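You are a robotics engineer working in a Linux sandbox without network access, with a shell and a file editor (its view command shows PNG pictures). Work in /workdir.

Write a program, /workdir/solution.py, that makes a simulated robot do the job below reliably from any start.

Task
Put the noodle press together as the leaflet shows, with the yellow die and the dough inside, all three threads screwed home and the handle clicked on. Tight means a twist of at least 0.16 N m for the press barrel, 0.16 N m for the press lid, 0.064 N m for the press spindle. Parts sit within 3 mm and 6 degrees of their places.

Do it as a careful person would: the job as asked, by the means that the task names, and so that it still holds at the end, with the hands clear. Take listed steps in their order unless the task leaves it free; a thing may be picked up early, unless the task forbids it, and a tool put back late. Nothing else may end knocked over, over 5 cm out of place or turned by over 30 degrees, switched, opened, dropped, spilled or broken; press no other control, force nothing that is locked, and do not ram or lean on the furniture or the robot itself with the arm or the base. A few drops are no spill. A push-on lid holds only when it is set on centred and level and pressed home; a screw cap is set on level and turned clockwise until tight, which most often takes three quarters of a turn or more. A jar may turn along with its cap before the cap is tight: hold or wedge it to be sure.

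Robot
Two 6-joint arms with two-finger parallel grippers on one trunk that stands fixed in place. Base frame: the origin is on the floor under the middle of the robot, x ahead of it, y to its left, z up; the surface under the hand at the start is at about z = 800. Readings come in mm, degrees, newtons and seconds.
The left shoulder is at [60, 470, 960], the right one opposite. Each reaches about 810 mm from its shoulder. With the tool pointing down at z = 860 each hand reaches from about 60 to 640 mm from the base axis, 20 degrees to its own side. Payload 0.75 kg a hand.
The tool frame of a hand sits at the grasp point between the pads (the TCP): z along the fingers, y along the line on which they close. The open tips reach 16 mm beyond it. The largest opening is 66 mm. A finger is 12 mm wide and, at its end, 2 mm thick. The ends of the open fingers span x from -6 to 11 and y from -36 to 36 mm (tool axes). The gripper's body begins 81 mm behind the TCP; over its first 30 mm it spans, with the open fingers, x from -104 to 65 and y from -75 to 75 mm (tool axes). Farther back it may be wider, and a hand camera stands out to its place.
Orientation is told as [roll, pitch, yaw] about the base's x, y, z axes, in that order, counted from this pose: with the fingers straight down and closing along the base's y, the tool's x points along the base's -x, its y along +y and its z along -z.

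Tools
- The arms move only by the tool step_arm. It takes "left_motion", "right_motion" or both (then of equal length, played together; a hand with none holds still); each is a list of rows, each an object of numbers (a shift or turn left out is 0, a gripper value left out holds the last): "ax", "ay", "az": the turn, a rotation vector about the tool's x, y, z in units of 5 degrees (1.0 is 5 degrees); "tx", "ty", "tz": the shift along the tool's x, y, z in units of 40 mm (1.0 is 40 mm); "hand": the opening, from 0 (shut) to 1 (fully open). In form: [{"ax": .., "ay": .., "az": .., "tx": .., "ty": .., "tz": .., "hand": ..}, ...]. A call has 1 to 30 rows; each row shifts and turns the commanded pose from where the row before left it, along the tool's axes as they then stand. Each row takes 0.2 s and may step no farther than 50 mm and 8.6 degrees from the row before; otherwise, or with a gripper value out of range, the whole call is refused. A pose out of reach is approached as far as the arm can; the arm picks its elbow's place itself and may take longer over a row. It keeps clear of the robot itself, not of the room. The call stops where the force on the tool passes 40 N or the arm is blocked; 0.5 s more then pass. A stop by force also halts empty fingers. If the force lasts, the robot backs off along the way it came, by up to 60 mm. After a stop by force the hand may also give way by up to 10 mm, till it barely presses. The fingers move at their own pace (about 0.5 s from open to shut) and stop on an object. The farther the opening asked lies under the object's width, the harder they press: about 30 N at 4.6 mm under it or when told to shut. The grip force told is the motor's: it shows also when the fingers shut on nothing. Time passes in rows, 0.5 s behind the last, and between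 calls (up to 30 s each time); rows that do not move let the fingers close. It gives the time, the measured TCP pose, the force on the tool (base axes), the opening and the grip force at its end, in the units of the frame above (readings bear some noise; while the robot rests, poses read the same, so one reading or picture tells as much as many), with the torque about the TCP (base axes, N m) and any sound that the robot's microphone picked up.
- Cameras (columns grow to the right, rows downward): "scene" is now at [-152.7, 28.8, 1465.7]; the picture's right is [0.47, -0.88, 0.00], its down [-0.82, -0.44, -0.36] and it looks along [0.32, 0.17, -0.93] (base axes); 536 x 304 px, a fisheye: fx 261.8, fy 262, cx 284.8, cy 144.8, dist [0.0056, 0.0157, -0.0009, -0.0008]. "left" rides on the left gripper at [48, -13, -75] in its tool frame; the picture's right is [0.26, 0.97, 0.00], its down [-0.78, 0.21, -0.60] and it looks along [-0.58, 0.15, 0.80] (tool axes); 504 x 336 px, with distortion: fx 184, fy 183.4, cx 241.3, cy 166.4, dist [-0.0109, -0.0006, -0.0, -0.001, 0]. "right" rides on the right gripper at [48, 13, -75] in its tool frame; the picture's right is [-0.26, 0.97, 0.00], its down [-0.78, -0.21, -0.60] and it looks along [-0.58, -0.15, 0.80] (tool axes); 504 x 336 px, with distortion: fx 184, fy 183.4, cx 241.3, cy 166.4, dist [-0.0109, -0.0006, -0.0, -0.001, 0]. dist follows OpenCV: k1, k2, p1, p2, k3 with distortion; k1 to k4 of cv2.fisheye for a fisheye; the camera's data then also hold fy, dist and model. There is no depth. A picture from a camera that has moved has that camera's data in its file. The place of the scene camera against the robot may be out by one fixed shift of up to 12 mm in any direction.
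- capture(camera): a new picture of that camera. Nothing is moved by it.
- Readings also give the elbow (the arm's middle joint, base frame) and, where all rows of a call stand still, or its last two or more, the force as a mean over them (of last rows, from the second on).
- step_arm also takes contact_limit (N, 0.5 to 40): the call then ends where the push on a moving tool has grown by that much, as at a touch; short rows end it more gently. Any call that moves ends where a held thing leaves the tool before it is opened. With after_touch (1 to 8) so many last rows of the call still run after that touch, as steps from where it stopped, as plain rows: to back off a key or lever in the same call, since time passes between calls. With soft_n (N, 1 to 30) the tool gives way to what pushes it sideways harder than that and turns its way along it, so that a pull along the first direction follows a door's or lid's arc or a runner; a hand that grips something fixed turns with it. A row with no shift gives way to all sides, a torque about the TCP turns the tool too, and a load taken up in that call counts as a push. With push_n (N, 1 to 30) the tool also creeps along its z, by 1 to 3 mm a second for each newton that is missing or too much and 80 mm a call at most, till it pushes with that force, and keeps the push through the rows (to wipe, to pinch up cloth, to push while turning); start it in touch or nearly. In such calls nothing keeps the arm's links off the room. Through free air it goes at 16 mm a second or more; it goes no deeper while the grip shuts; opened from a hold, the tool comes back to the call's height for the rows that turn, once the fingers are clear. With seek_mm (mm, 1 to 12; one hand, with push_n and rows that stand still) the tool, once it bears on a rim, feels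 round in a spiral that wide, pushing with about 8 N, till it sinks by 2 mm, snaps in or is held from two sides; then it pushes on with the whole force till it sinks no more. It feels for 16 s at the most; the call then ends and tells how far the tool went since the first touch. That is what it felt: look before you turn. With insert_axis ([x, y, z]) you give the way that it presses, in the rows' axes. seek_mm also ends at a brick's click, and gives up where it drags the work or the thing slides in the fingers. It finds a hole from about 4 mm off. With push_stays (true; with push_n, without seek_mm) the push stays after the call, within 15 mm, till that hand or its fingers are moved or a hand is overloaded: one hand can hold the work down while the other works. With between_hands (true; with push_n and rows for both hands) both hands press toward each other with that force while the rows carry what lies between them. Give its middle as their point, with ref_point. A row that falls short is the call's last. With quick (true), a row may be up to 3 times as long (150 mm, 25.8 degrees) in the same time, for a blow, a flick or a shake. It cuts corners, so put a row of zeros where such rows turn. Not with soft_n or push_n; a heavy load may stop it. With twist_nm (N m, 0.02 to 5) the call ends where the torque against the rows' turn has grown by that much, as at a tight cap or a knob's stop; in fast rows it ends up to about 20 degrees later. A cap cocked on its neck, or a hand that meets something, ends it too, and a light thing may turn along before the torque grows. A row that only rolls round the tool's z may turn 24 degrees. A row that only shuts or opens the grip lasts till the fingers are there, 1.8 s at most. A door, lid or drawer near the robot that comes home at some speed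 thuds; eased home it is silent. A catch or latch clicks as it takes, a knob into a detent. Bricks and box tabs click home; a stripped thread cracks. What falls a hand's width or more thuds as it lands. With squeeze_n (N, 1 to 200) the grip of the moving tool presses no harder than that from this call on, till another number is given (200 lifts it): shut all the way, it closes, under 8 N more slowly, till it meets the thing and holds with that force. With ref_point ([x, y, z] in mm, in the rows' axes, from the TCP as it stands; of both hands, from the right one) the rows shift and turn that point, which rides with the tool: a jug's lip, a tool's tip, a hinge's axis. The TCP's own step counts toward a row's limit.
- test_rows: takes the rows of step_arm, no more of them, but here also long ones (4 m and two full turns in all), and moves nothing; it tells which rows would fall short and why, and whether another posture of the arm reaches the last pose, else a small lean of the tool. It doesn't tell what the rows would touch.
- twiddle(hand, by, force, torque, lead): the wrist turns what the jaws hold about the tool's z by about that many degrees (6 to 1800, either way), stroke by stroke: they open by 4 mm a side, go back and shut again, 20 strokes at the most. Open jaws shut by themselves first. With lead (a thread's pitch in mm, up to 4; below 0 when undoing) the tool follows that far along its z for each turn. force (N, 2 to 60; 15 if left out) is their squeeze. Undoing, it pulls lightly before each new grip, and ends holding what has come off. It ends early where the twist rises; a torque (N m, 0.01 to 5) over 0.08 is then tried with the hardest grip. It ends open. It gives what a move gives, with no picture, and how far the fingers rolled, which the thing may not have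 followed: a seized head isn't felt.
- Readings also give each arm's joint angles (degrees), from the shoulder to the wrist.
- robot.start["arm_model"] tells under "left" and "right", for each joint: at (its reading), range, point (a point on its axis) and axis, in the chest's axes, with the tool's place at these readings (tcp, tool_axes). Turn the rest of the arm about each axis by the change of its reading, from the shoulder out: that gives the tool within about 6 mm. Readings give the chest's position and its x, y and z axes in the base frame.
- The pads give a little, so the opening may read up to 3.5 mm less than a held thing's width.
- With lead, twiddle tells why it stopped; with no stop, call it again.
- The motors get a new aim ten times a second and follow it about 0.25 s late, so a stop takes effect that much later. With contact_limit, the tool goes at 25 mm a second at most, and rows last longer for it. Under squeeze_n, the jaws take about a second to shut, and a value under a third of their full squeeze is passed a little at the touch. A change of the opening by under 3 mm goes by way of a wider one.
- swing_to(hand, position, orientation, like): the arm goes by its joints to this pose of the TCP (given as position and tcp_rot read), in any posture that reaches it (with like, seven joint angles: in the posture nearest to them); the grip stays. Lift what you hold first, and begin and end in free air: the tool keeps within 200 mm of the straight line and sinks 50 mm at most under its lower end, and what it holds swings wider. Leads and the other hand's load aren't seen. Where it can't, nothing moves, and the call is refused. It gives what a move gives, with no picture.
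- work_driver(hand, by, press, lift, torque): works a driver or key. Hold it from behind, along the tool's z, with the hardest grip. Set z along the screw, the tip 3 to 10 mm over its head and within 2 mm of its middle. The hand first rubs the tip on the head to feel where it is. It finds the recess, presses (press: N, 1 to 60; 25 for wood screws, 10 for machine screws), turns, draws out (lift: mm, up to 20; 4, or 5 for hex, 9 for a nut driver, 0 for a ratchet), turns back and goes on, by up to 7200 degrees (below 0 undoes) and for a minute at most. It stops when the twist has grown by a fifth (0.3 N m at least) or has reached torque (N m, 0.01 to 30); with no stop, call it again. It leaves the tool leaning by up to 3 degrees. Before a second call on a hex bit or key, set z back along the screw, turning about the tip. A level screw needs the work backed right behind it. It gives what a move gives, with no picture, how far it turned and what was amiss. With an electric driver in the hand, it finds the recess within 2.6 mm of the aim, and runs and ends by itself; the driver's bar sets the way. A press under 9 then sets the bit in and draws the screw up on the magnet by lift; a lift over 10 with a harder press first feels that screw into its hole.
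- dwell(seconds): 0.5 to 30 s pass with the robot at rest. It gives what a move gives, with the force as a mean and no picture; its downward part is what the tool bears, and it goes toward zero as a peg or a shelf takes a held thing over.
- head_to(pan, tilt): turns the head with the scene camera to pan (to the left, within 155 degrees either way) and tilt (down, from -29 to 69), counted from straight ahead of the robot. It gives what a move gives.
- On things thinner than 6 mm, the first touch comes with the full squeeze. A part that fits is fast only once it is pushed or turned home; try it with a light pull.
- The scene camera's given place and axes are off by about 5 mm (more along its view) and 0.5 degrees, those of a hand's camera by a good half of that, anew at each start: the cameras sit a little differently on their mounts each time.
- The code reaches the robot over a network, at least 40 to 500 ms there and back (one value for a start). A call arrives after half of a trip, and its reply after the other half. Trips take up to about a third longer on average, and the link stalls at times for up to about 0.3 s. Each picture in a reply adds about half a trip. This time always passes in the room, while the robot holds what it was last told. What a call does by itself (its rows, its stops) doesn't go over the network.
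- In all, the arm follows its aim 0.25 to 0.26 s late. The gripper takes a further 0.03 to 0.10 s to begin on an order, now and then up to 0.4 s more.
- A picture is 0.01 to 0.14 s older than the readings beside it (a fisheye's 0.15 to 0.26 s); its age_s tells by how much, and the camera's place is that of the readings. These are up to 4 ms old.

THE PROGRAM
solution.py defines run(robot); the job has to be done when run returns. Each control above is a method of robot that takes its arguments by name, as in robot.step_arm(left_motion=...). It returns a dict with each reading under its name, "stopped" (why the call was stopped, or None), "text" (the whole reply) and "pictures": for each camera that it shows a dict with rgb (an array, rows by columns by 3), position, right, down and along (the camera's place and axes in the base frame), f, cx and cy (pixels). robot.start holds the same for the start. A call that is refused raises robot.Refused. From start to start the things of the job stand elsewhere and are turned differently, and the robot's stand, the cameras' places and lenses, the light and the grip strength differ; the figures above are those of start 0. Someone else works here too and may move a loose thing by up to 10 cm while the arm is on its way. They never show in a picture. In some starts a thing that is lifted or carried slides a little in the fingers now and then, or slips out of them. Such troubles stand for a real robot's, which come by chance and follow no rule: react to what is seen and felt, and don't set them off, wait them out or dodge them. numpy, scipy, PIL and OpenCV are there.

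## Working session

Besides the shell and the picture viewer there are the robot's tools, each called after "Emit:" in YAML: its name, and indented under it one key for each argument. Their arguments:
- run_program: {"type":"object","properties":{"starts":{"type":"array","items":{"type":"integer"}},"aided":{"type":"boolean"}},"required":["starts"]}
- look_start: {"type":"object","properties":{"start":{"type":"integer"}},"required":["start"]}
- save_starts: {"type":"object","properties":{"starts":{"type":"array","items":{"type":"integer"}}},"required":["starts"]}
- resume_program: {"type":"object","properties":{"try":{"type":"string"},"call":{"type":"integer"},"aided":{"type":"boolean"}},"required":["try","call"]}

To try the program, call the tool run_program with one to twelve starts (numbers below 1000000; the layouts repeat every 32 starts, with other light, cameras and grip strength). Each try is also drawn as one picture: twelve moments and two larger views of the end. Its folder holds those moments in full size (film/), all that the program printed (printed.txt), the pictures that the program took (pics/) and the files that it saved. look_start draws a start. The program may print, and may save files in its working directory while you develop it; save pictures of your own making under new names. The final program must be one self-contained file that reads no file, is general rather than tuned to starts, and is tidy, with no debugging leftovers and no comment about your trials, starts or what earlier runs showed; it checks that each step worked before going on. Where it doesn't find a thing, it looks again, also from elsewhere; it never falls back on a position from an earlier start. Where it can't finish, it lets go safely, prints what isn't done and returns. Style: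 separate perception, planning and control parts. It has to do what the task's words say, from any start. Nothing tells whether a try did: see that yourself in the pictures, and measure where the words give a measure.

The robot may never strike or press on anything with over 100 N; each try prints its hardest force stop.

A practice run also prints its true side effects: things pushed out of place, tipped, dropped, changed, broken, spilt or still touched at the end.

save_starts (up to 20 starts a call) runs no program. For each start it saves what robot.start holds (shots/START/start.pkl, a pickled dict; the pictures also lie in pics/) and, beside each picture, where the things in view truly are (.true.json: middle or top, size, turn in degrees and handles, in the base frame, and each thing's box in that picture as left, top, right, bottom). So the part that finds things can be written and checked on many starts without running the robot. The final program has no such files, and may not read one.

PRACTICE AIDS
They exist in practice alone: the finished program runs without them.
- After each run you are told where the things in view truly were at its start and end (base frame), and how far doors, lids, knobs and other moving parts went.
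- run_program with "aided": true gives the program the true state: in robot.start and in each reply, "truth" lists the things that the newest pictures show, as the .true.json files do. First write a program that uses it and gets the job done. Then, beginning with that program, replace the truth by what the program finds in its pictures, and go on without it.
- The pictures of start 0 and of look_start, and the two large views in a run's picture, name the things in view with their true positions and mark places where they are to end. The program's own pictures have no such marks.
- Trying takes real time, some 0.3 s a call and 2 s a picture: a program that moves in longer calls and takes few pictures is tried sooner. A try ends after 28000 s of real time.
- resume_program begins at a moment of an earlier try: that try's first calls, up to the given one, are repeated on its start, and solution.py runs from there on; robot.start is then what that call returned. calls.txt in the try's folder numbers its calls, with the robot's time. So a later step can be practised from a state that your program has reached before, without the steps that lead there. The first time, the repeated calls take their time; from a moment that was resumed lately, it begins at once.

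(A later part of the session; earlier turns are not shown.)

Emit:
run_program:
  starts: [0]
  aided: true

```text
start 0: the program ran to its end; ended at 17 s after 17 calls; force stops 0; side effects: none; picture: runs/004_start0/film.png
truly, at the start (base frame, mm): noodle press stand middle [346.0, 167.0, 841.0], turned -85.0 degrees; yellow noodle die middle [230.0, 424.0, 818.0], turned -53.0 degrees; dough log middle [345.0, 279.0, 821.0], turned 4.0 degrees; press piston middle [508.0, 213.0, 812.0], turned 88.0 degrees; press barrel middle [520.0, -5.0, 826.0], turned 91.0 degrees; press lid middle [230.0, 20.0, 824.0], turned -58.0 degrees; press spindle middle [232.0, 177.0, 846.0], turned -171.0 degrees; press handle middle [256.0, -151.0, 826.0], turned 32.0 degrees; noodle press leaflet middle [533.0, 526.0, 933.0], turned -92.0 degrees; blue noodle die middle [269.0, 348.0, 818.0], turned -88.0 degrees; white draining board middle [311.0, 424.0, 805.0], turned -88.0 degrees; green noodle die middle [263.0, 497.0, 818.0], turned -88.0 degrees; carton flap middle [702.0, -490.0, 824.0], turned to 0.0 degrees (shut 0.0, open 170.0); full tissue pack middle [661.0, -296.0, 836.0]; kettle lid middle [751.0, 385.0, 1015.0], turned to -0.0 degrees (shut 0.0, open 82.0); kettle switch middle [653.0, 333.0, 838.0], turned to 0.0 degrees (shut 0.0, open 14.0)
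truly, at the end (base frame, mm): noodle press stand middle [346.0, 167.0, 841.0], turned -85.0 degrees; yellow noodle die middle [230.0, 424.0, 818.0], turned -53.0 degrees; dough log middle [345.0, 279.0, 821.0], turned 4.0 degrees; press piston middle [508.0, 213.0, 812.0], turned 88.0 degrees; press barrel middle [520.0, -5.0, 826.0], turned 91.0 degrees; press lid middle [230.0, 20.0, 824.0], turned -58.0 degrees; press spindle middle [232.0, 177.0, 846.0], turned -171.0 degrees; press handle middle [256.0, -151.0, 826.0], turned 32.0 degrees; blue noodle die middle [269.0, 348.0, 818.0], turned -88.0 degrees; large folded baking paper sheet middle [531.0, 124.0, 800.0], its own corners [[449.0, -55.0, 800.0], [449.0, -55.0, 800.0], [453.0, 305.0, 800.0], [453.0, 305.0, 800.0]], 51% lying open; white draining board middle [332.0, -68.0, 820.0], turned -91.0 degrees; white draining board middle [311.0, 424.0, 805.0], turned -88.0 degrees; carton flap middle [702.0, -490.0, 824.0], turned to 0.0 degrees (shut 0.0, open 170.0); full tissue pack middle [661.0, -296.0, 836.0]; green noodle die middle [263.0, 497.0, 818.0], turned -88.0 degrees; kettle switch middle [653.0, 333.0, 838.0], turned to 0.0 degrees (shut 0.0, open 14.0)
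truly, parts that move: carton flap turns from 0 (shut) to 170 (open) degrees: 0 at the start, 0 to 0 on the way, 0 at the end; kettle lid turns from 0 (shut) to 82 (open) degrees: -0 at the start, -0 to -0 on the way, -0 at the end; kettle switch turns from 0 (shut) to 14 (open) degrees: 0 at the start, 0 to 0 on the way, 0 at the end
right_joint angles', 'right_elbow', 'chest position', 'chest axes', 'head pan, tilt', 'truth', 'pictures', 'arm_model'])
left [330, 520, 1050] [0, -20, 0] -> [331.0, 520.3, 1051.1] [0.0, -19.4, -0.1] None 1.5 [] 0.8393752574920654
t: 1.5
left_position: [331.0, 520.3, 1051.1]
left_tcp_rot: [0.0, -19.4, -0.1]
left_ft_force: [2.9, -0.3, 0.6]
left_ft_torque: [0.03, 0.06, 0.04]
left_opening: 66.0
left_finger_force: 0.0
left_joint angles: [-13.9, -28.1, 0.0, 120.6, 4.9, 68.7, -15.1]
left_elbow: [-26.1, 449.0, 1253.0]
right_position: [395.5, -469.4, 1035.7]
right_tcp_rot: [0.1, 0.7, -0.1]
right_ft_force: [1.0, 0.2, 1.0]
right_ft_torque: [-0.02, 0.08, -0.01]
right_opening: 66.0
right_finger_force: 0.1
right_joint angles: [0.1, -3.8, 0.0, 99.2, 0.1, 85.4, 0.1]
right_elbow: [99.0, -470.0, 1262.9]
left joints allow a turn about the tool's z of: [160.0, -190.0]
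chest position: [-0.0, 0.0, 960.2]
chest axes: [[1.0, 0.0, 0.0], [0.0, 1.0, 0.0], [0.0, 0.0, 1.0]]
head pan, tilt: [27.9, 68.8]
taken dict_keys(['stopped', 'text', 'taken', 'truth', 'pictures'])
left [400, 560, 1000] [0, -30, 0] -> [400.8, 560.0, 1004.0] [-0.1, -30.6, 0.2] None 3.1 [] 0.759014368057251
left [400, 440, 1000] [0, -30, 0] -> [399.2, 438.1, 994.9] [-0.1, -30.0, 0.2] None 4.9 [] 0.8494668006896973
left [400, 440, 930] [0, -30, 0] -> [400.0, 438.2, 934.0] [0.1, -30.5, -0.3] None 6.3 [] 1.0382931232452393
left [400, 560, 930] [0, -30, 0] -> [397.9, 560.1, 926.0] [0.0, -29.7, -0.1] None 8.1 [] 0.9295017719268799
left [400, 640, 930] [0, -30, 0] -> [399.1, 639.0, 929.0] [-0.3, -29.7, 0.1] None 9.7 [] 0.8677010536193848
left [300, 400, 1100] [0, 0, 0] -> [301.0, 403.7, 1099.6] [0.4, -0.5, 0.3] None 12.4 [] 1.4789388179779053
left [330, 150, 960] [0, 0, 0] -> [327.1, 152.4, 960.9] [0.7, 0.2, -0.4] None 14.7 [] 2.076305389404297
t: 16.4
left_position: [327.9, 151.7, 961.1]
left_tcp_rot: [0.6, 0.1, -0.4]
left_ft_force: [-2.2, 2.8, 0.9]
left_ft_torque: [0.08, 0.04, -0.01]
left_opening: 66.0
left_finger_force: 0.1
left_joint angles: [50.0, 13.5, 0.0, 91.4, -0.2, 75.7, 49.7]
left_elbow: [142.0, 372.0, 1238.0]
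right_position: [395.4, -469.5, 1035.4]
right_tcp_rot: [0.1, 0.7, -0.1]
right_ft_force: [0.3, 0.3, -0.4]
right_ft_torque: [0.04, 0.07, -0.03]
right_opening: 66.0
right_finger_force: 0.0
right_joint angles: [0.0, -3.9, 0.0, 99.3, 0.1, 85.3, 0.1]
right_elbow: [99.0, -470.0, 1262.9]
chest position: [-0.0, 0.0, 960.2]
chest axes: [[1.0, 0.0, 0.0], [0.0, 1.0, 0.0], [0.0, 0.0, 1.0]]
head pan, tilt: [5.1, 45.1]
```

```bash
cd /workdir/runs/004_start0; ls . pics film; head -c 1200 printed.txt; cat calls.txt | cut -c1-200 | head -20
cat > /workdir/dev/mont.py <<'E'
import sys
from PIL import Image, ImageDraw
# usage: mont.py out cols scale [rot] files...
out,cols,sc=sys.argv[1],int(sys.argv[2]),float(sys.argv[3])
fs=sys.argv[4:]
rot=False
if fs[0]=='rot': rot=True; fs=fs[1:]
ims=[]
for f in fs:
    im=Image.open(f).convert('RGB')
    if rot and 'scene' not in f: im=im.rotate(180)
    im=im.resize((int(im.width*sc),int(im.height*sc)),Image.BICUBIC)
    ImageDraw.Draw(im).text((2,2),f.split('/')[-1],fill=(255,255,0))
    ims.append(im)
w=max(i.width for i in ims);h=max(i.height for i in ims)
W=Image.new('RGB',(w*cols,h*((len(ims)+cols-1)//cols)))
for k,im in enumerate(ims): W.paste(im,((k%cols)*w,(k//cols)*h))
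W.save(out)
E
python3 /workdir/dev/mont.py /workdir/dev/m.png 2 1.8 rot $(ls pics/*left.png | sed -n 2,7p)
```

```text
.:
calls.txt
film
film.png
pics
printed.txt
solution.py

film:
00_0s.png
01_0s.png
02_5s.png
03_5s.png
04_5s.png
05_12s.png
06_12s.png
07_17s.png
08_17s.png
09_17s.png
10_17s.png
11_17s.png

pics:
000_left.json
000_left.png
000_right.json
000_right.png
000_scene.json
000_scene.png
002_left.json
002_left.png
004_left.json
004_left.png
006_left.json
006_left.png
009_left.json
009_left.png
011_left.json
011_left.png
013_left.json
013_left.png
017_left.json
017_left.png
019_scene.json
019_scene.png
/workdir/runs/004_start0 ['.link', 'solution.py', 'printed.txt', 'pics'] True 3.13.15 (main, Aug  5 2026, 12:25:43) [GCC 15.3.0] ['Refused', '__class__', '__delattr__', '__dict__', '__dir__', '__doc__', '__eq__', '__firstlineno__', '__format__', '__ge__', '__getattr__', '__getattribute__', '__getstate__', '__gt__', '__hash__', '__init__', '__init_subclass__', '__le__', '__lt__', '__module__', '__ne__', '__new__', '__reduce__', '__reduce_ex__', '__repr__', '__setattr__', '__sizeof__', '__static_attributes__', '__str__', '__subclasshook__', '__weakref__', '_answer', '_n', 'start']
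dict_keys(['stopped', 'text', 't', 'left_position', 'left_tcp_rot', 'left_ft_force', 'left_ft_torque', 'left_opening', 'left_finger_force', 'left_joint angles', 'left_elbow', 'right_position', 'right_tcp_rot', 'right_ft_force', 'right_ft_torque', 'right_opening', 'right_finger_force', 'right_joint angles', 'right_elbow', 'chest position', 'chest axes', 'head pan, tilt', 'truth', 'pictures', 'arm_model'])
left [330, 520, 1050] [0, -20, 0] -> [331.0, 520.3, 1051.1] [0.0, -19.4, -0.1] None 1.5 [] 0.8393752574920654
t: 1.5
left_position: [331.0, 520.3, 1051.1]
left_tcp_rot: [0.0, -19.4, -0.1]
left_ft_force: [2.1 1.5 s step_arm
2 1.7 s capture
3 3.1 s step_arm
4 3.3 s capture
5 4.9 s step_arm
6 5.0 s capture
7 6.3 s step_arm
8 6.5 s capture
9 8.1 s step_arm
10 8.3 s capture
11 9.7 s step_arm
12 9.9 s capture
13 12.4 s step_arm
14 14.7 s step_arm
15 14.9 s capture
16 16.4 s head_to
17 16.6 s capture
```

View /workdir/dev/m.png

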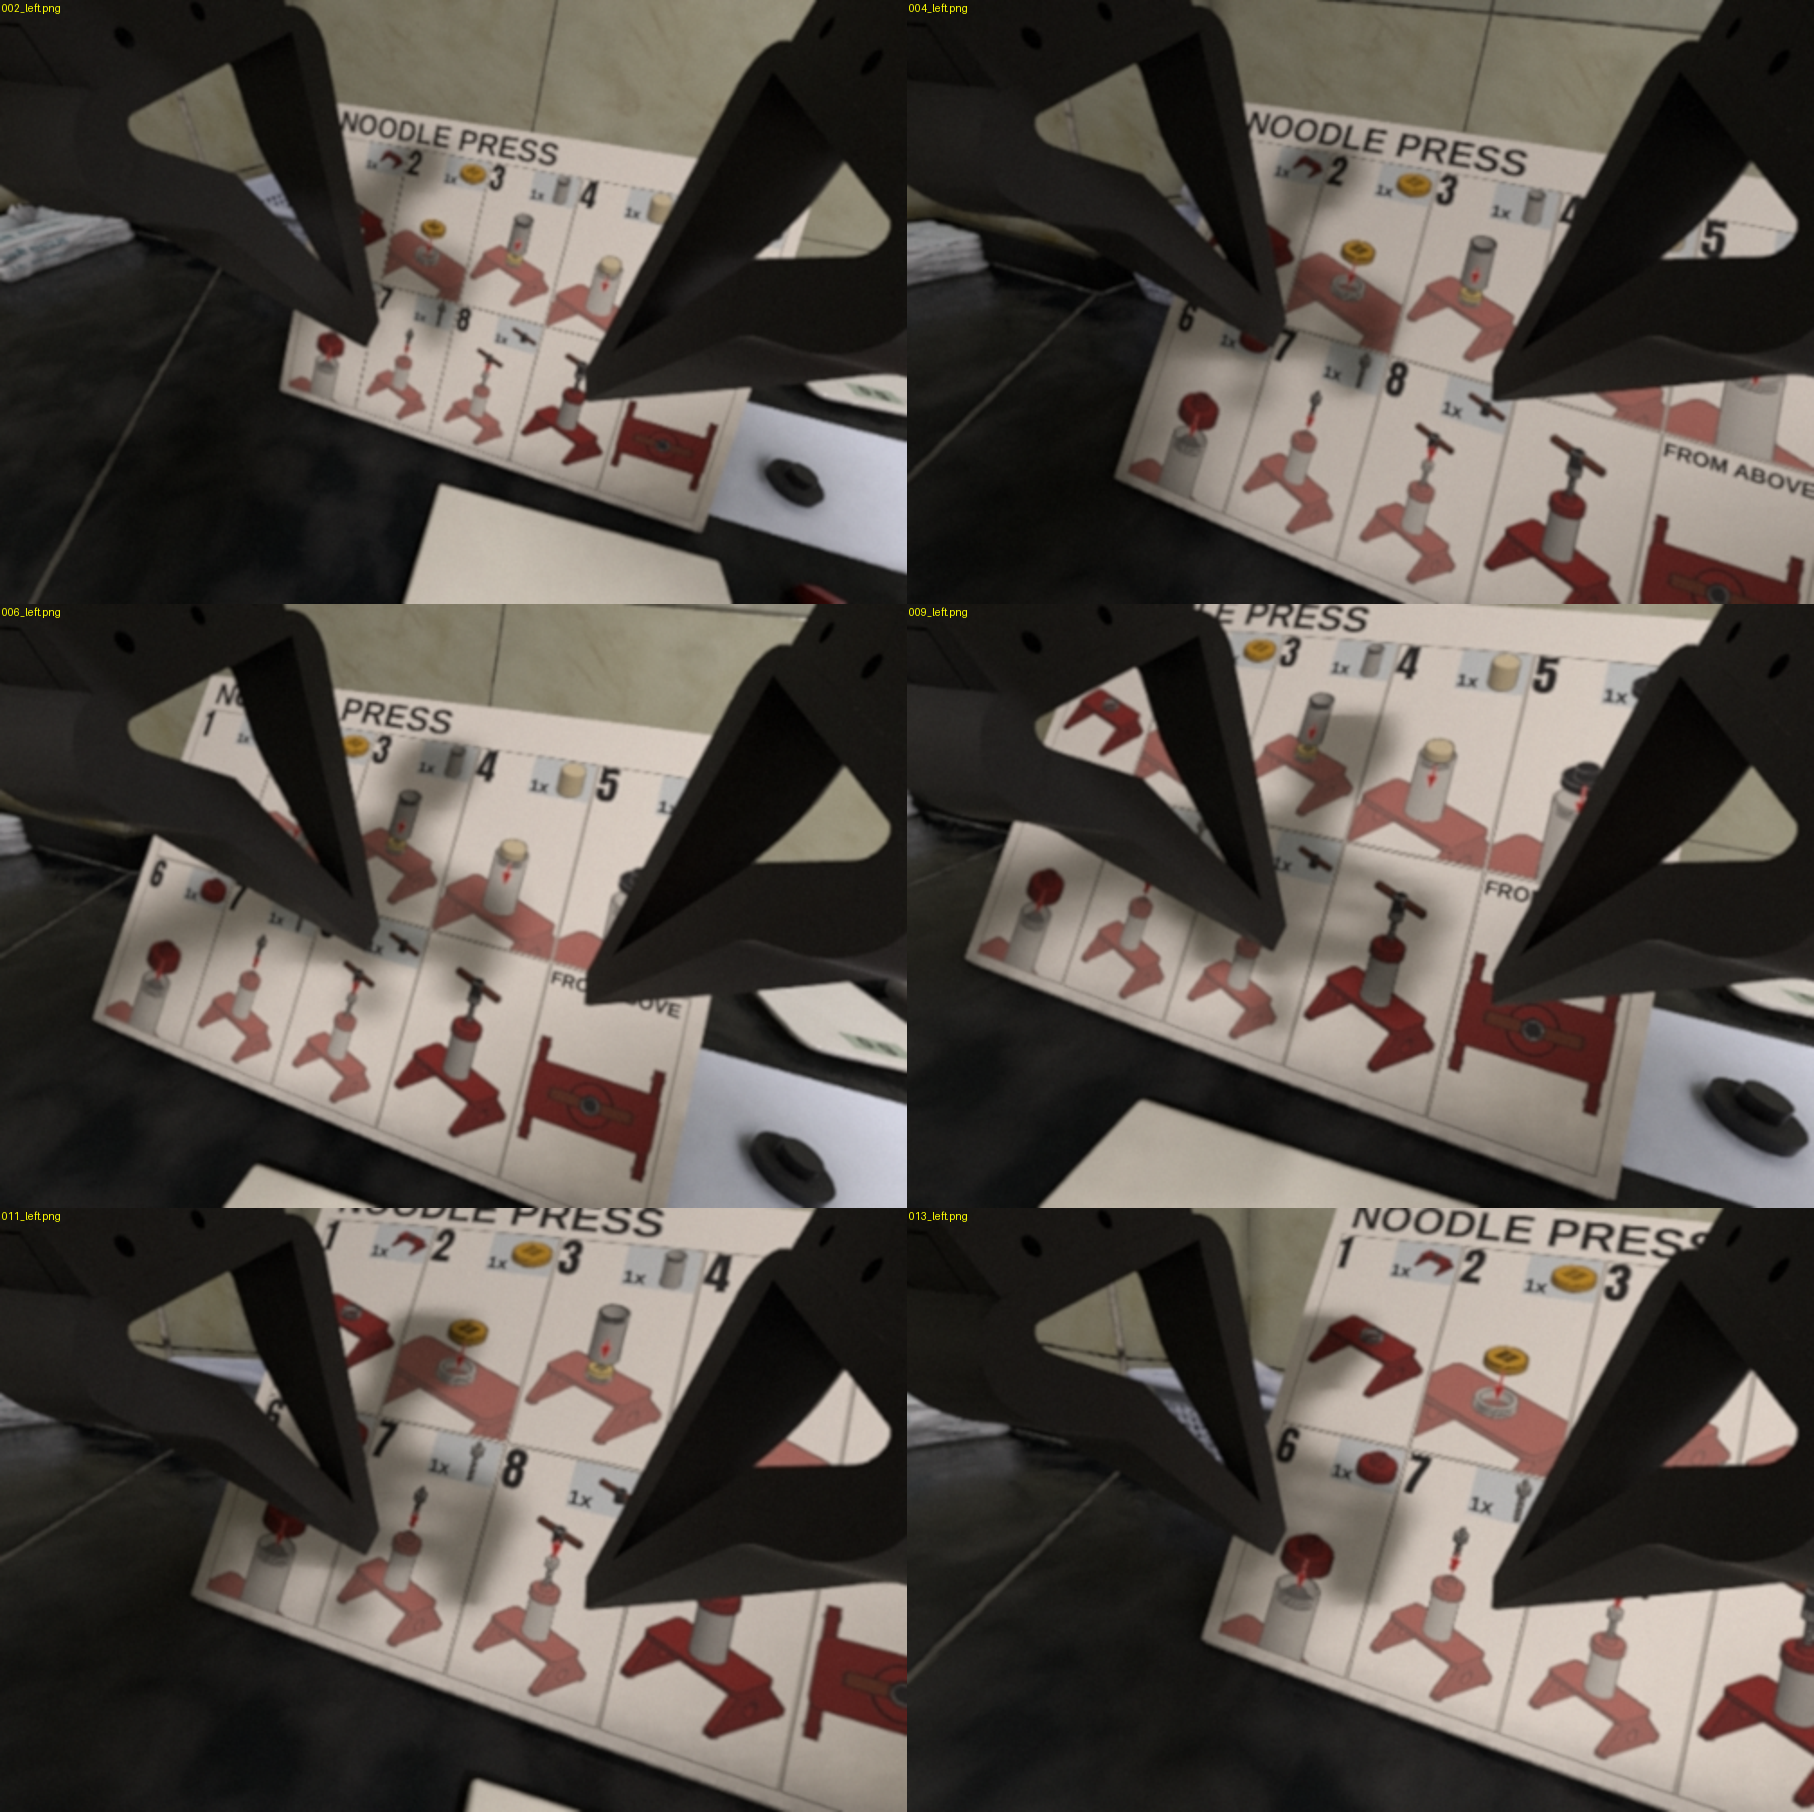

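```bash
cd /workdir/runs/004_start0; python3 /workdir/dev/mont.py /workdir/dev/m.png 2 1.8 rot pics/017_left.png pics/019_scene.png
```

```text
(no output)
```

View /workdir/dev/m.png

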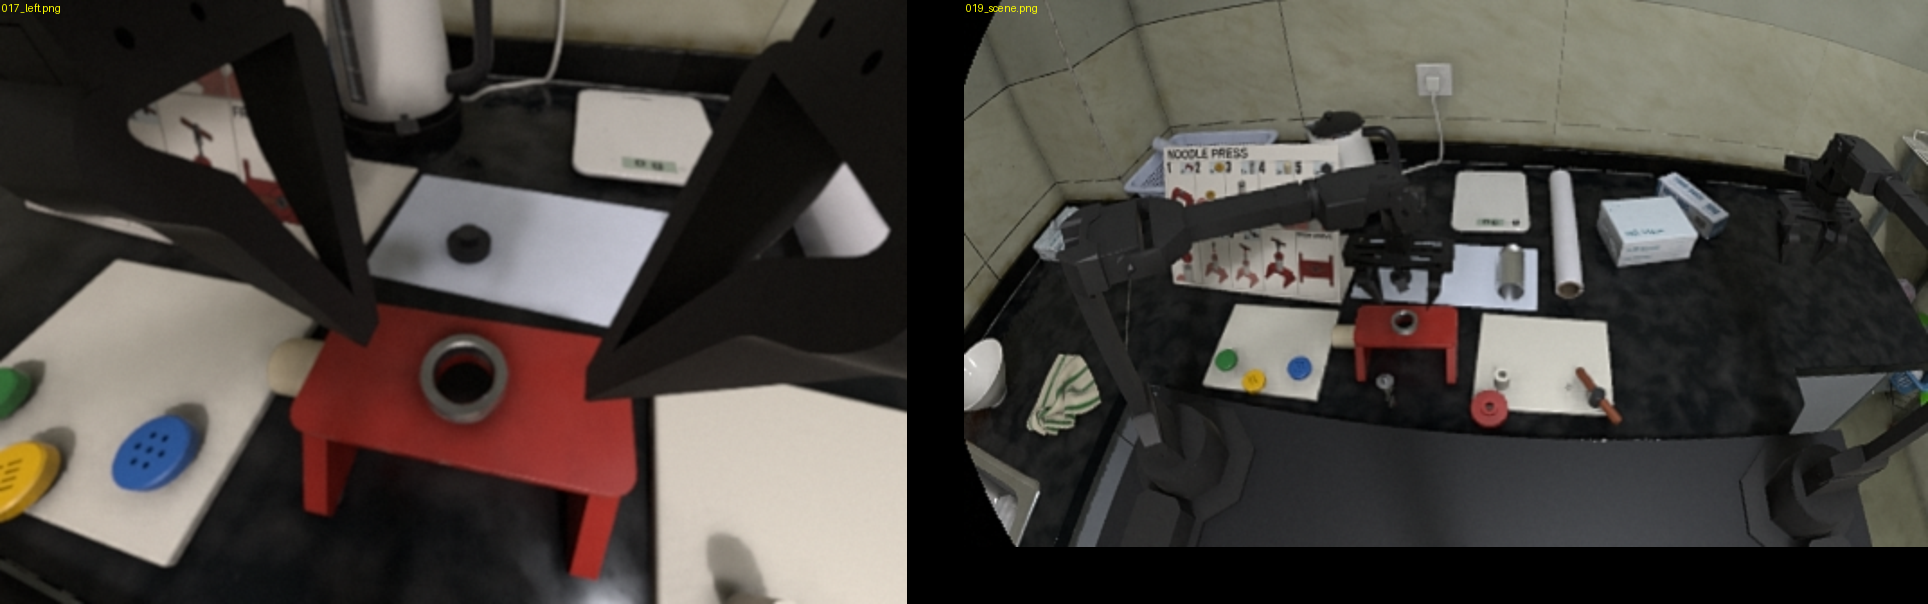

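View /workdir/runs/004_start0/film.png

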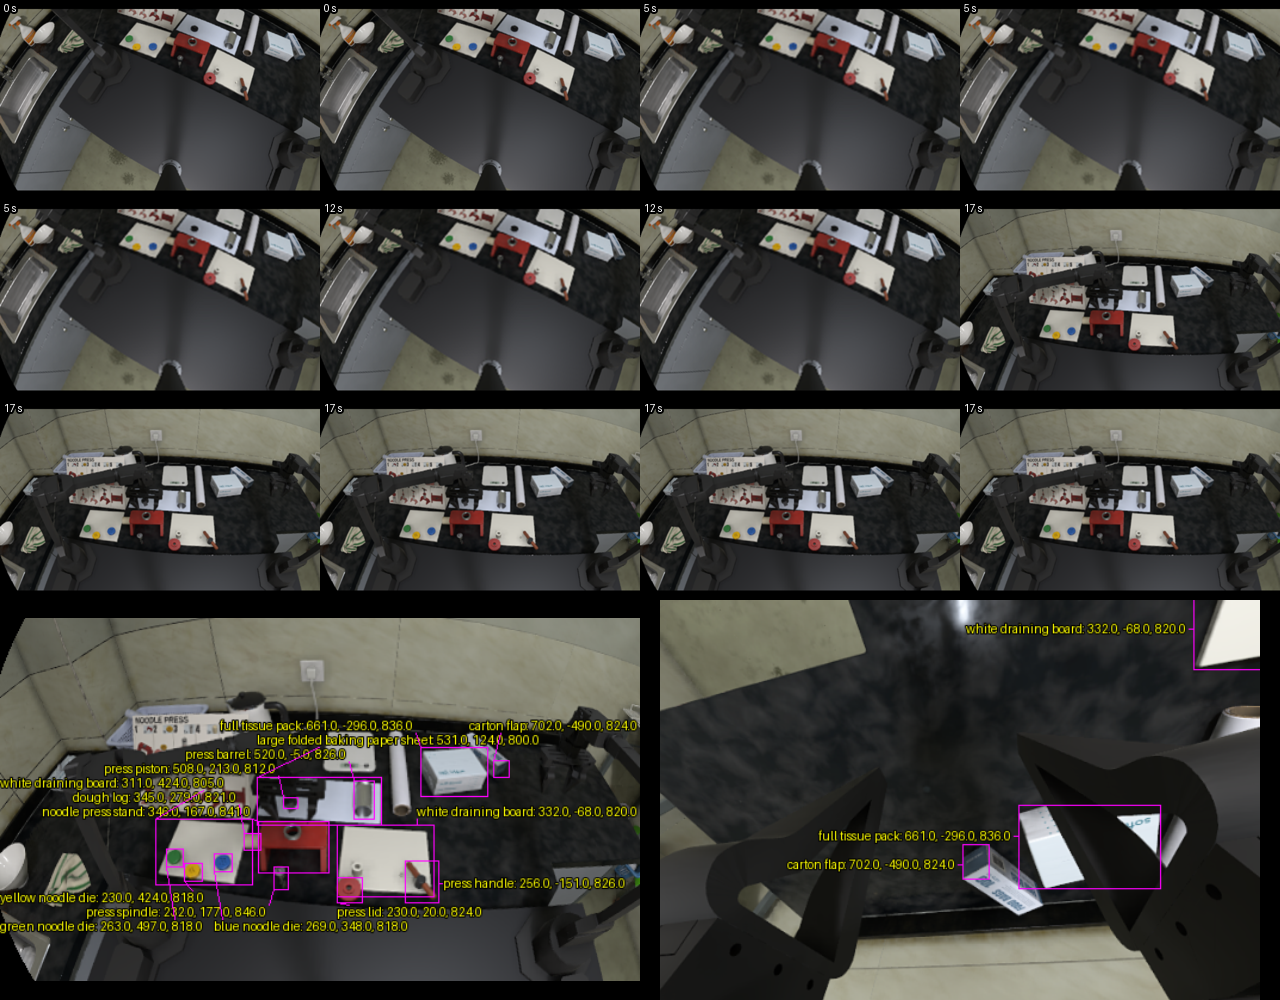

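```bash
cd /workdir; cat > dev/dl.py <<'E'
"""dev helpers"""
import numpy as np, os, sys, time, pickle
from scipy.spatial.transform import Rotation as Rot
np.set_printoptions(precision=1,suppress=True,linewidth=160)
R0=np.diag([-1.,1,-1])
def rpy(a): return Rot.from_euler('xyz',a,degrees=True).as_matrix()@R0
def torpy(R): return Rot.from_matrix(R@R0).as_euler('xyz',degrees=True)
def rv(v): return Rot.from_rotvec(v,degrees=True).as_matrix()
def mkrows(p,R,p2,R2,mm=40,deg=8,n=1):
    w=Rot.from_matrix(R.T@R2).as_rotvec(degrees=True)
    n=int(max(n,np.ceil(np.linalg.norm(p2-p)/mm),np.ceil(np.linalg.norm(w)/deg)))
    out=[]
    for i in range(n):
        d=R.T@(p2-p)/n/40
        out.append(dict(tx=d[0],ty=d[1],tz=d[2],ax=w[0]/n/5,ay=w[1]/n/5,az=w[2]/n/5))
        R=R@rv(w/n)
    return [{k:float(v) for k,v in r.items()} for r in out]
def tilted(heading,tilt,spin=0):
    """tool leaning by tilt from straight down, fingers pointing along heading"""
    return rv([0,0,heading])@rv([0,-tilt,0])@R0@rv([0,0,spin])
class Dev:
    def __init__(s,robot):
        s.r=robot; s.s=dict(robot.start); s.log=[]
        s.cmd={h:s.pose(h) for h in('left','right')}
        s.truth={}; s.note(robot.start)
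    def note(s,rep):
        for t in rep.get('truth',[]) or []:
            s.truth[t['name']]=t
    def pose(s,h): return np.array(s.s[h+'_position'],float),rpy(s.s[h+'_tcp_rot'])
    def upd(s,rep,h=None,tag=''):
        s.s.update(rep); s.note(rep)
        if h: print(tag,h,'t',rep['t'],'p',rep[h+'_position'],'r',rep[h+'_tcp_rot'],'F',rep[h+'_ft_force'],'T',rep[h+'_ft_torque'],'o',rep[h+'_opening'],rep[h+'_finger_force'],'stop:',rep['stopped'],
            {k:v for k,v in rep.items() if not k.startswith(('left_','right_','chest','head','left j','right j')) and k not in('text','t','stopped','pictures','truth')} or '')
        return rep
    def go(s,h,p,R=None,mm=40,deg=8,hand=None,n=1,extra=0,**kw):
        p0,Ra=s.cmd[h]; R=Ra if R is None else R; p=np.array(p,float)
        rows=mkrows(p0,Ra,p,R,mm,deg,n)+[{'tz':0.0} for _ in range(extra)]
        if hand is not None: rows[0]['hand']=hand
        for i in range(0,len(rows),30):
            rep=s.upd(s.r.step_arm(**{h+'_motion':rows[i:i+30]},**kw),h,'go %s'%p)
            if rep['stopped']: break
        s.cmd[h]=s.pose(h) if rep['stopped'] else (p,R)
        return rep
    def grip(s,h,v,**kw):
        return s.upd(s.r.step_arm(**{h+'_motion':[{'hand':v}]},**kw),h,'grip')
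    def cap(s,c,tag=''):
        rep=s.r.capture(camera=c); s.note(rep)
        s.log.append(dict(cam=c,tag=tag,pic=rep['pictures'][c],truth=rep.get('truth'),state={k:v for k,v in s.s.items() if k not in('pictures','truth','text')}))
        return rep['pictures'][c]
    def save(s): pickle.dump(s.log,open('log.pkl','wb'))
    def heading(s,h,p): 
        return np.degrees(np.arctan2(p[1]-(470 if h=='left' else -470),p[0]-60))
    def c(s,n): return np.array(s.truth[n]['centre'],float)
E
cat > solution.py <<'E'
import sys; sys.path.insert(0,'/workdir/dev')
from dl import *
def run(robot):
    d=Dev(robot)
    d.go('left',[330,470,1100],tilted(0,0)); d.go('right',[330,-470,1100],tilted(0,0))
    d.upd(robot.head_to(pan=5,tilt=48)); d.cap('scene')
    for n in ['yellow noodle die','press piston','noodle press stand','press barrel','press lid','press spindle','press handle']:
        c=d.c(n); h='left' if c[1]>10 else 'right'
        if n=='noodle press stand': c[2]=880
        hd=d.heading(h,c)
        far={'press barrel':75,'press spindle':70,'press handle':50}.get(n,45)
        d.go(h,[*d.cmd[h][0][:2],1020])
        for tl in (0,35):
            R=tilted(hd,tl)
            p=c-R@np.array([-25,0,far]); 
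            if tl==0: d.go(h,[p[0],p[1],1020],R)
            d.go(h,p,R,extra=2); d.cap(h,n)
        d.go(h,[*d.cmd[h][0][:2],1020])
        if n=='noodle press stand': d.go('left',[330,470,1100],tilted(0,0))
    d.save()
E
```

```text
(no output)
```

Emit:
run_program:
  starts: [9,22]
  aided: true

```text
start 9: the program ran to its end; ended at 65 s after 54 calls; force stops 0; side effects: none; picture: runs/005_start9/film.png
truly, at the start (base frame, mm): noodle press stand middle [335.0, 120.0, 841.0], turned -90.0 degrees; yellow noodle die middle [216.0, 126.0, 808.0], turned 136.0 degrees; dough log middle [210.0, 257.0, 825.0], turned -31.0 degrees; press piston middle [374.0, 436.0, 822.0], turned -164.0 degrees; press barrel middle [380.0, -312.0, 825.0], turned -172.0 degrees; press lid middle [405.0, -160.0, 825.0], turned 171.0 degrees; press spindle middle [448.0, 47.0, 846.0], turned -133.0 degrees; press handle middle [252.0, -273.0, 812.0], turned -21.0 degrees; white draining board middle [329.0, -137.0, 820.0], turned -88.0 degrees; blue noodle die middle [284.0, 280.0, 818.0], turned -86.0 degrees; white draining board middle [324.0, 358.0, 805.0], turned -86.0 degrees; large folded baking paper sheet middle [532.0, 75.0, 800.0], its own corners [[453.0, -105.0, 800.0], [453.0, -105.0, 800.0], [452.0, 255.0, 800.0], [452.0, 255.0, 800.0]], 52% lying open; green noodle die middle [274.0, 429.0, 818.0], turned -86.0 degrees
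truly, at the end (base frame, mm): noodle press stand middle [335.0, 120.0, 841.0], turned -90.0 degrees; yellow noodle die middle [216.0, 126.0, 808.0], turned 136.0 degrees; dough log middle [210.0, 257.0, 825.0], turned -31.0 degrees; press piston middle [374.0, 436.0, 822.0], turned -164.0 degrees; press barrel middle [380.0, -312.0, 825.0], turned -172.0 degrees; press lid middle [405.0, -160.0, 825.0], turned 171.0 degrees; press spindle middle [448.0, 47.0, 846.0], turned -133.0 degrees; press handle middle [252.0, -273.0, 812.0], turned -21.0 degrees; blue noodle die middle [284.0, 280.0, 818.0], turned -86.0 degrees; large folded baking paper sheet middle [532.0, 75.0, 800.0], its own corners [[453.0, -105.0, 800.0], [453.0, -105.0, 800.0], [452.0, 255.0, 800.0], [452.0, 255.0, 800.0]], 52% lying open; white draining board middle [329.0, -137.0, 820.0], turned -88.0 degrees; white draining board middle [324.0, 358.0, 805.0], turned -86.0 degrees; kettle switch middle [653.0, 283.0, 838.0], turned to 0.0 degrees (shut 0.0, open 14.0); green noodle die middle [274.0, 429.0, 818.0], turned -86.0 degrees; noodle press leaflet middle [540.0, 485.0, 933.0], turned -90.0 degrees; kettle lid middle [751.0, 335.0, 1015.0], turned to -0.0 degrees (shut 0.0, open 82.0)
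truly, parts that move: kettle lid turns from 0 (shut) to 82 (open) degrees: -0 at the start, -0 to -0 on the way, -0 at the end; kettle switch turns from 0 (shut) to 14 (open) degrees: 0 at the start, 0 to 0 on the way, 0 at the end; right wide cupboard door turns from 0 (shut) to 108 (open) degrees: 0 at the start, 0 to 0 on the way, 0 at the end; kitchen scale tare button slides from 0 (shut) to 2 (open) mm: -0 at the start, -0 to -0 on the way, -0 at the end; carton flap turns from 0 (shut) to 170 (open) degrees: 0 at the start, 0 to 0 on the way, 0 at the end
t 40.9 p [320.6, -339.5, 1013.3] r [0.9, -34.5, 25.8] F [0.0, 1.2, -1.1] T [0.04, -0.04, -0.04] o 66.0 0.1 stop: None 
go [ 323.1 -340.1 1020. ] right t 41.6 p [320.5, -339.5, 1014.6] r [0.9, -34.4, 25.8] F [0.4, -0.1, -2.2] T [0.06, -0.03, -0.02] o 66.0 0.1 stop: None 
go [ 386.4 -176.7 1020. ] right t 43.2 p [386.8, -179.2, 1021.6] r [0.1, -0.4, 41.5] F [-3.0, -1.6, -1.0] T [-0.02, -0.06, 0.03] o 66.0 0.1 stop: None 
go [ 386.4 -176.7  870. ] right t 45.0 p [387.3, -175.6, 873.8] r [0.1, -0.8, 41.7] F [0.0, 0.8, 1.9] T [-0.09, 0.04, 0.0] o 66.0 0.0 stop: None 
go [ 370.6 -190.9  847.5] right t 47.1 p [370.2, -189.7, 844.6] r [0.4, -34.5, 41.8] F [2.8, 1.2, -2.0] T [-0.07, 0.05, 0.04] o 66.0 0.1 stop: None 
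go [ 370.6 -190.9 1020. ] right t 48.8 p [367.7, -191.4, 1010.1] r [0.5, -34.1, 41.7] F [-0.6, 0.3, -2.7] T [0.04, -0.01, 0.02] o 66.0 0.0 stop: None 
go [ 330.  470. 1020.] left t 49.8 p [349.1, 375.0, 1110.8] r [21.4, 2.8, 1.5] F [2.9, -1.3, 1.4] T [0.09, 0.01, 0.03] o 66.0 0.1 stop: None 
go [ 431.1   65.4 1020. ] left t 52.0 p [419.1, 127.4, 1005.4] r [17.6, 13.8, -28.3] F [-0.9, 0.4, -0.7] T [0.06, 0.1, 0.05] o 66.0 0.1 stop: None {'left hand out of reach, approached as far as the arm can': 'row 8 (row 8: joint 5 at its end (1 is at the shoulder); short by 25.0 mm and 3.0 degrees)'}
go [431.1  65.4 916. ] left t 53.6 p [410.0, 167.6, 899.5] r [18.1, 15.0, -28.5] F [0.4, -1.0, -1.9] T [0.09, 0.06, 0.0] o 66.0 0.0 stop: None 
go [407.   91.7 889. ] left t 55.7 p [384.4, 188.0, 897.9] r [17.6, -21.2, -38.5] F [3.7, -4.1, 3.7] T [-0.09, 0.16, 0.14] o 66.0 0.2 stop: None 
go [ 407.    91.7 1020. ] left t 57.2 p [387.9, 144.8, 1012.8] r [18.3, -20.1, -39.3] F [-1.5, 2.1, -1.5] T [-0.03, -0.07, -0.05] o 66.0 0.0 stop: None 
go [ 370.6 -190.9 1020. ] right t 58.0 p [368.0, -190.9, 1013.0] r [0.5, -34.4, 41.8] F [0.1, 1.4, -1.0] T [0.05, -0.04, 0.0] o 66.0 0.0 stop: None 
go [ 234.6 -290.9 1020. ] right t 59.5 p [235.9, -289.6, 1019.4] r [0.2, -0.7, 45.6] F [1.8, 1.3, 0.4] T [0.08, -0.03, -0.03] o 66.0 0.0 stop: None 
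go [ 234.6 -290.9  862. ] right t 61.3 p [236.0, -289.6, 865.6] r [0.2, -0.9, 45.6] F [-0.1, 0.3, 1.8] T [-0.08, 0.03, 0.0] o 66.0 0.0 stop: None 
go [ 217.7 -308.2  838.6] right t 63.4 p [218.7, -306.8, 840.7] r [0.2, -35.1, 45.3] F [1.2, 2.3, -1.1] T [-0.05, 0.04, -0.01] o 66.0 0.0 stop: None 
go [ 217.7 -308.2 1020. ] right t 65.1 p [215.2, -310.7, 1015.5] r [0.4, -34.7, 45.5] F [0.7, 0.7, -2.2] T [0.02, -0.03, 0.0] o 66.0 0.1 stop: None

start 22: the program ran to its end; ended at 94 s after 54 calls; force stops 0; side effects: none; picture: runs/005_start22/film.png
truly, at the start (base frame, mm): noodle press stand middle [340.0, 56.0, 841.0], turned -91.0 degrees; yellow noodle die middle [395.0, 197.0, 813.0], turned 10.0 degrees; dough log middle [391.0, 291.0, 835.0], turned -174.0 degrees; press piston middle [503.0, 59.0, 812.0], turned 137.0 degrees; press barrel middle [374.0, -114.0, 860.0], turned -156.0 degrees; press lid middle [389.0, -209.0, 825.0], turned 53.0 degrees; press spindle middle [539.0, 19.0, 811.0], turned 163.0 degrees; press handle middle [276.0, -261.0, 826.0], turned 51.0 degrees; white draining board middle [363.0, -190.0, 820.0], turned -89.0 degrees; blue noodle die middle [331.0, 249.0, 818.0], turned -90.0 degrees; white draining board middle [376.0, 324.0, 805.0], turned -90.0 degrees; green noodle die middle [331.0, 399.0, 818.0], turned -90.0 degrees; large folded baking paper sheet middle [583.0, 26.0, 800.0], its own corners [[505.0, -155.0, 800.0], [505.0, -155.0, 800.0], [500.0, 205.0, 800.0], [500.0, 205.0, 800.0]], 52% lying open; noodle press leaflet middle [590.0, 435.0, 933.0], turned -90.0 degrees
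truly, at the end (base frame, mm): noodle press stand middle [340.0, 56.0, 841.0], turned -91.0 degrees; yellow noodle die middle [395.0, 197.0, 813.0], turned 10.0 degrees; dough log middle [391.0, 291.0, 835.0], turned -174.0 degrees; press piston middle [503.0, 59.0, 812.0], turned 137.0 degrees; press barrel middle [374.0, -114.0, 860.0], turned -156.0 degrees; press lid middle [389.0, -209.0, 825.0], turned 53.0 degrees; press spindle middle [539.0, 19.0, 811.0], turned 163.0 degrees; press handle middle [276.0, -261.0, 826.0], turned 51.0 degrees; blue noodle die middle [331.0, 249.0, 818.0], turned -90.0 degrees; white draining board middle [363.0, -190.0, 820.0], turned -89.0 degrees; large folded baking paper sheet middle [583.0, 26.0, 800.0], its own corners [[505.0, -155.0, 800.0], [505.0, -155.0, 800.0], [500.0, 205.0, 800.0], [500.0, 205.0, 800.0]], 52% lying open; white draining board middle [376.0, 324.0, 805.0], turned -90.0 degrees; green noodle die middle [331.0, 399.0, 818.0], turned -90.0 degrees; noodle press leaflet middle [590.0, 435.0, 933.0], turned -90.0 degrees; kettle lid middle [801.0, 284.0, 1015.0], turned to -0.0 degrees (shut 0.0, open 82.0); kettle middle [800.0, 256.0, 914.0], turned -90.0 degrees
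truly, parts that move: kettle switch turns from 0 (shut) to 14 (open) degrees: 0 at the start, 0 to 0 on the way, 0 at the end; kettle lid turns from 0 (shut) to 82 (open) degrees: -0 at the start, -0 to -0 on the way, -0 at the end; kitchen scale tare button slides from 0 (shut) to 2 (open) mm: -0 at the start, -0 to -0 on the way, -0 at the end; top drawer slides from 0 (shut) to 595 (open) mm: 0 at the start, 0 to 0 on the way, 0 at the end
1020. ] right t 58.0 p [331.8, -163.8, 1013.6] r [0.2, -34.2, 48.4] F [0.0, -0.1, -1.3] T [0.03, -0.05, 0.01] o 66.0 0.0 stop: None 
go [ 332.  -161.6 1020. ] right t 59.2 p [331.8, -163.6, 1014.4] r [0.2, -34.1, 48.4] F [-0.3, 0.1, -2.4] T [0.05, -0.1, 0.02] o 66.0 0.1 stop: None 
go [ 369.4 -224.5 1020. ] right t 61.2 p [368.8, -226.9, 1021.2] r [0.4, -0.4, 38.5] F [-2.5, -2.4, -1.2] T [0.12, -0.05, 0.02] o 66.0 0.0 stop: None 
go [ 369.4 -224.5  870. ] right t 63.4 p [370.4, -223.2, 875.3] r [0.2, -0.8, 38.4] F [0.5, 0.0, 1.7] T [-0.06, 0.1, -0.01] o 66.0 0.1 stop: None 
go [ 352.7 -237.8  847.5] right t 66.5 p [352.5, -235.2, 846.5] r [0.5, -34.7, 38.0] F [2.5, 3.1, -1.5] T [-0.07, 0.11, -0.05] o 66.0 0.1 stop: None 
go [ 352.7 -237.8 1020. ] right t 69.3 p [349.9, -240.9, 1012.1] r [0.0, -34.4, 38.2] F [0.4, 0.1, -1.3] T [0.01, -0.05, -0.02] o 66.0 0.1 stop: None 
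go [ 330.  470. 1020.] left t 70.7 p [313.8, 480.8, 998.2] r [-3.2, -3.0, 0.3] F [-0.5, -0.1, 0.9] T [-0.01, 0.07, -0.04] o 66.0 0.1 stop: None 
go [ 520.8   36.1 1020. ] left t 74.1 p [483.6, 105.0, 1015.5] r [-0.5, -2.8, -37.5] F [-0.4, 1.1, 1.0] T [0.04, 0.09, -0.02] o 66.0 0.1 stop: None {'left hand out of reach, approached as far as the arm can': 'row 11 (row 11: the arm is stretched; short by 20.0 mm and 2.0 degrees)'}
go [520.8  36.1 881. ] left t 76.3 p [485.3, 102.0, 880.0] r [-0.4, -2.5, -37.6] F [-3.4, 3.2, 0.2] T [0.08, 0.1, -0.02] o 66.0 0.1 stop: None 
go [494.9  60.6 854. ] left t 79.5 p [463.2, 122.0, 843.6] r [-0.2, -37.6, -37.2] F [3.9, -2.6, -1.5] T [0.07, 0.11, 0.07] o 66.0 0.1 stop: None 
go [ 494.9   60.6 1020. ] left t 82.2 p [453.6, 127.8, 1003.3] r [0.0, -37.3, -37.6] F [0.4, -0.4, -1.1] T [-0.01, -0.09, 0.0] o 66.0 0.2 stop: None 
go [ 352.7 -237.8 1020. ] right t 83.3 p [350.2, -238.4, 1016.9] r [0.3, -34.8, 38.2] F [0.6, 0.8, -1.3] T [0.02, -0.08, -0.02] o 66.0 0.0 stop: None 
go [ 258.  -278.4 1020. ] right t 85.4 p [259.7, -281.3, 1019.2] r [-0.3, -0.6, 44.3] F [-2.1, -1.8, -1.5] T [0.01, -0.06, 0.04] o 66.0 0.1 stop: None 
go [ 258.  -278.4  876. ] right t 87.7 p [259.3, -275.9, 879.8] r [-0.1, -0.9, 44.0] F [-0.2, 0.7, 1.8] T [-0.06, 0.07, 0.0] o 66.0 0.1 stop: None 
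go [ 240.7 -295.2  852.6] right t 91.0 p [242.2, -293.2, 853.1] r [0.1, -35.4, 43.9] F [1.9, 3.6, -1.8] T [-0.09, 0.07, 0.0] o 66.0 0.1 stop: None 
go [ 240.7 -295.2 1020. ] right t 93.7 p [237.4, -296.7, 1016.3] r [0.7, -35.0, 43.7] F [0.0, 0.4, -2.9] T [0.06, -0.02, 0.02] o 66.0 0.0 stop: None
```

```bash
cd /workdir; cat > dev/crop.py <<'E'
import sys,pickle,numpy as np,cv2
# usage: crop.py out cols scale x0 y0 x1 y1 gamma files...
out,cols,sc=sys.argv[1],int(sys.argv[2]),float(sys.argv[3])
x0,y0,x1,y1=map(int,sys.argv[4:8]); g=float(sys.argv[8])
ims=[]
for f in sys.argv[9:]:
    im=cv2.imread(f)[y0:y1,x0:x1]
    if 'scene' not in f: im=im[::-1,::-1]
    im=(255*(im/255.)**g).astype(np.uint8)
    im=cv2.resize(im,None,fx=sc,fy=sc,interpolation=cv2.INTER_CUBIC)
    cv2.putText(im,f.split('/')[-1][:-4],(2,12),0,.45,(0,255,255),1)
    ims.append(im)
h,w=ims[0].shape[:2]
W=np.zeros((h*((len(ims)+cols-1)//cols),w*cols,3),np.uint8)
for k,im in enumerate(ims): W[(k//cols)*h:(k//cols+1)*h,(k%cols)*w:(k%cols+1)*w]=im
cv2.imwrite(out,W)
E
cd runs/005_start9; grep -n 'reach\|short' printed.txt | cut -c1-330; python3 ../../dev/crop.py ../../dev/m.png 4 2 130 60 360 280 0.7 $(ls pics/*.png | grep -v '000_\|scene')
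```

```text
6:go [196.9 168.2 830.5] left t 12.8 p [205.4, 152.4, 846.6] r [0.2, -6.4, -65.3] F [1.8, -3.8, -1.6] T [0.13, 0.06, 0.07] o 66.0 0.1 stop: None {'left hand out of reach, approached as far as the arm can': "row 2 (row 2: the arm would meet the robot's body; short by 7.0 mm and 7.0 degrees)"}
14:go [ 319.6  139.7 1020. ] left t 26.0 p [361.7, 95.6, 1005.0] r [12.4, 19.9, -43.2] F [-3.4, 5.6, -2.0] T [-0.07, -0.11, -0.01] o 66.0 0.0 stop: None {'left hand out of reach, approached as far as the arm can': 'row 7 (row 7: joint 5 at its end (1 is at the shoulder); short by 12.0 mm and 2.0 degrees)'}
18:go [ 330.  470. 1100.] left t 33.3 p [352.9, 346.8, 1182.3] r [21.3, 2.7, 1.5] F [-2.2, 1.9, -3.6] T [-0.07, -0.09, -0.07] o 66.0 0.0 stop: None {'left hand out of reach, approached as far as the arm can': 'row 9 (row 9: joint 5 at its end (1 is at the shoulder); short by 29.0 mm and 6.0 degrees)'}
30:go [ 431.1   65.4 1020. ] left t 52.0 p [419.1, 127.4, 1005.4] r [17.6, 13.8, -28.3] F [-0.9, 0.4, -0.7] T [0.06, 0.1, 0.05] o 66.0 0.1 stop: None {'left hand out of reach, approached as far as the arm can': 'row 8 (row 8: joint 5 at its end (1 is at the shoulder); short by 25.0 mm and 3.0 degrees)'}
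```

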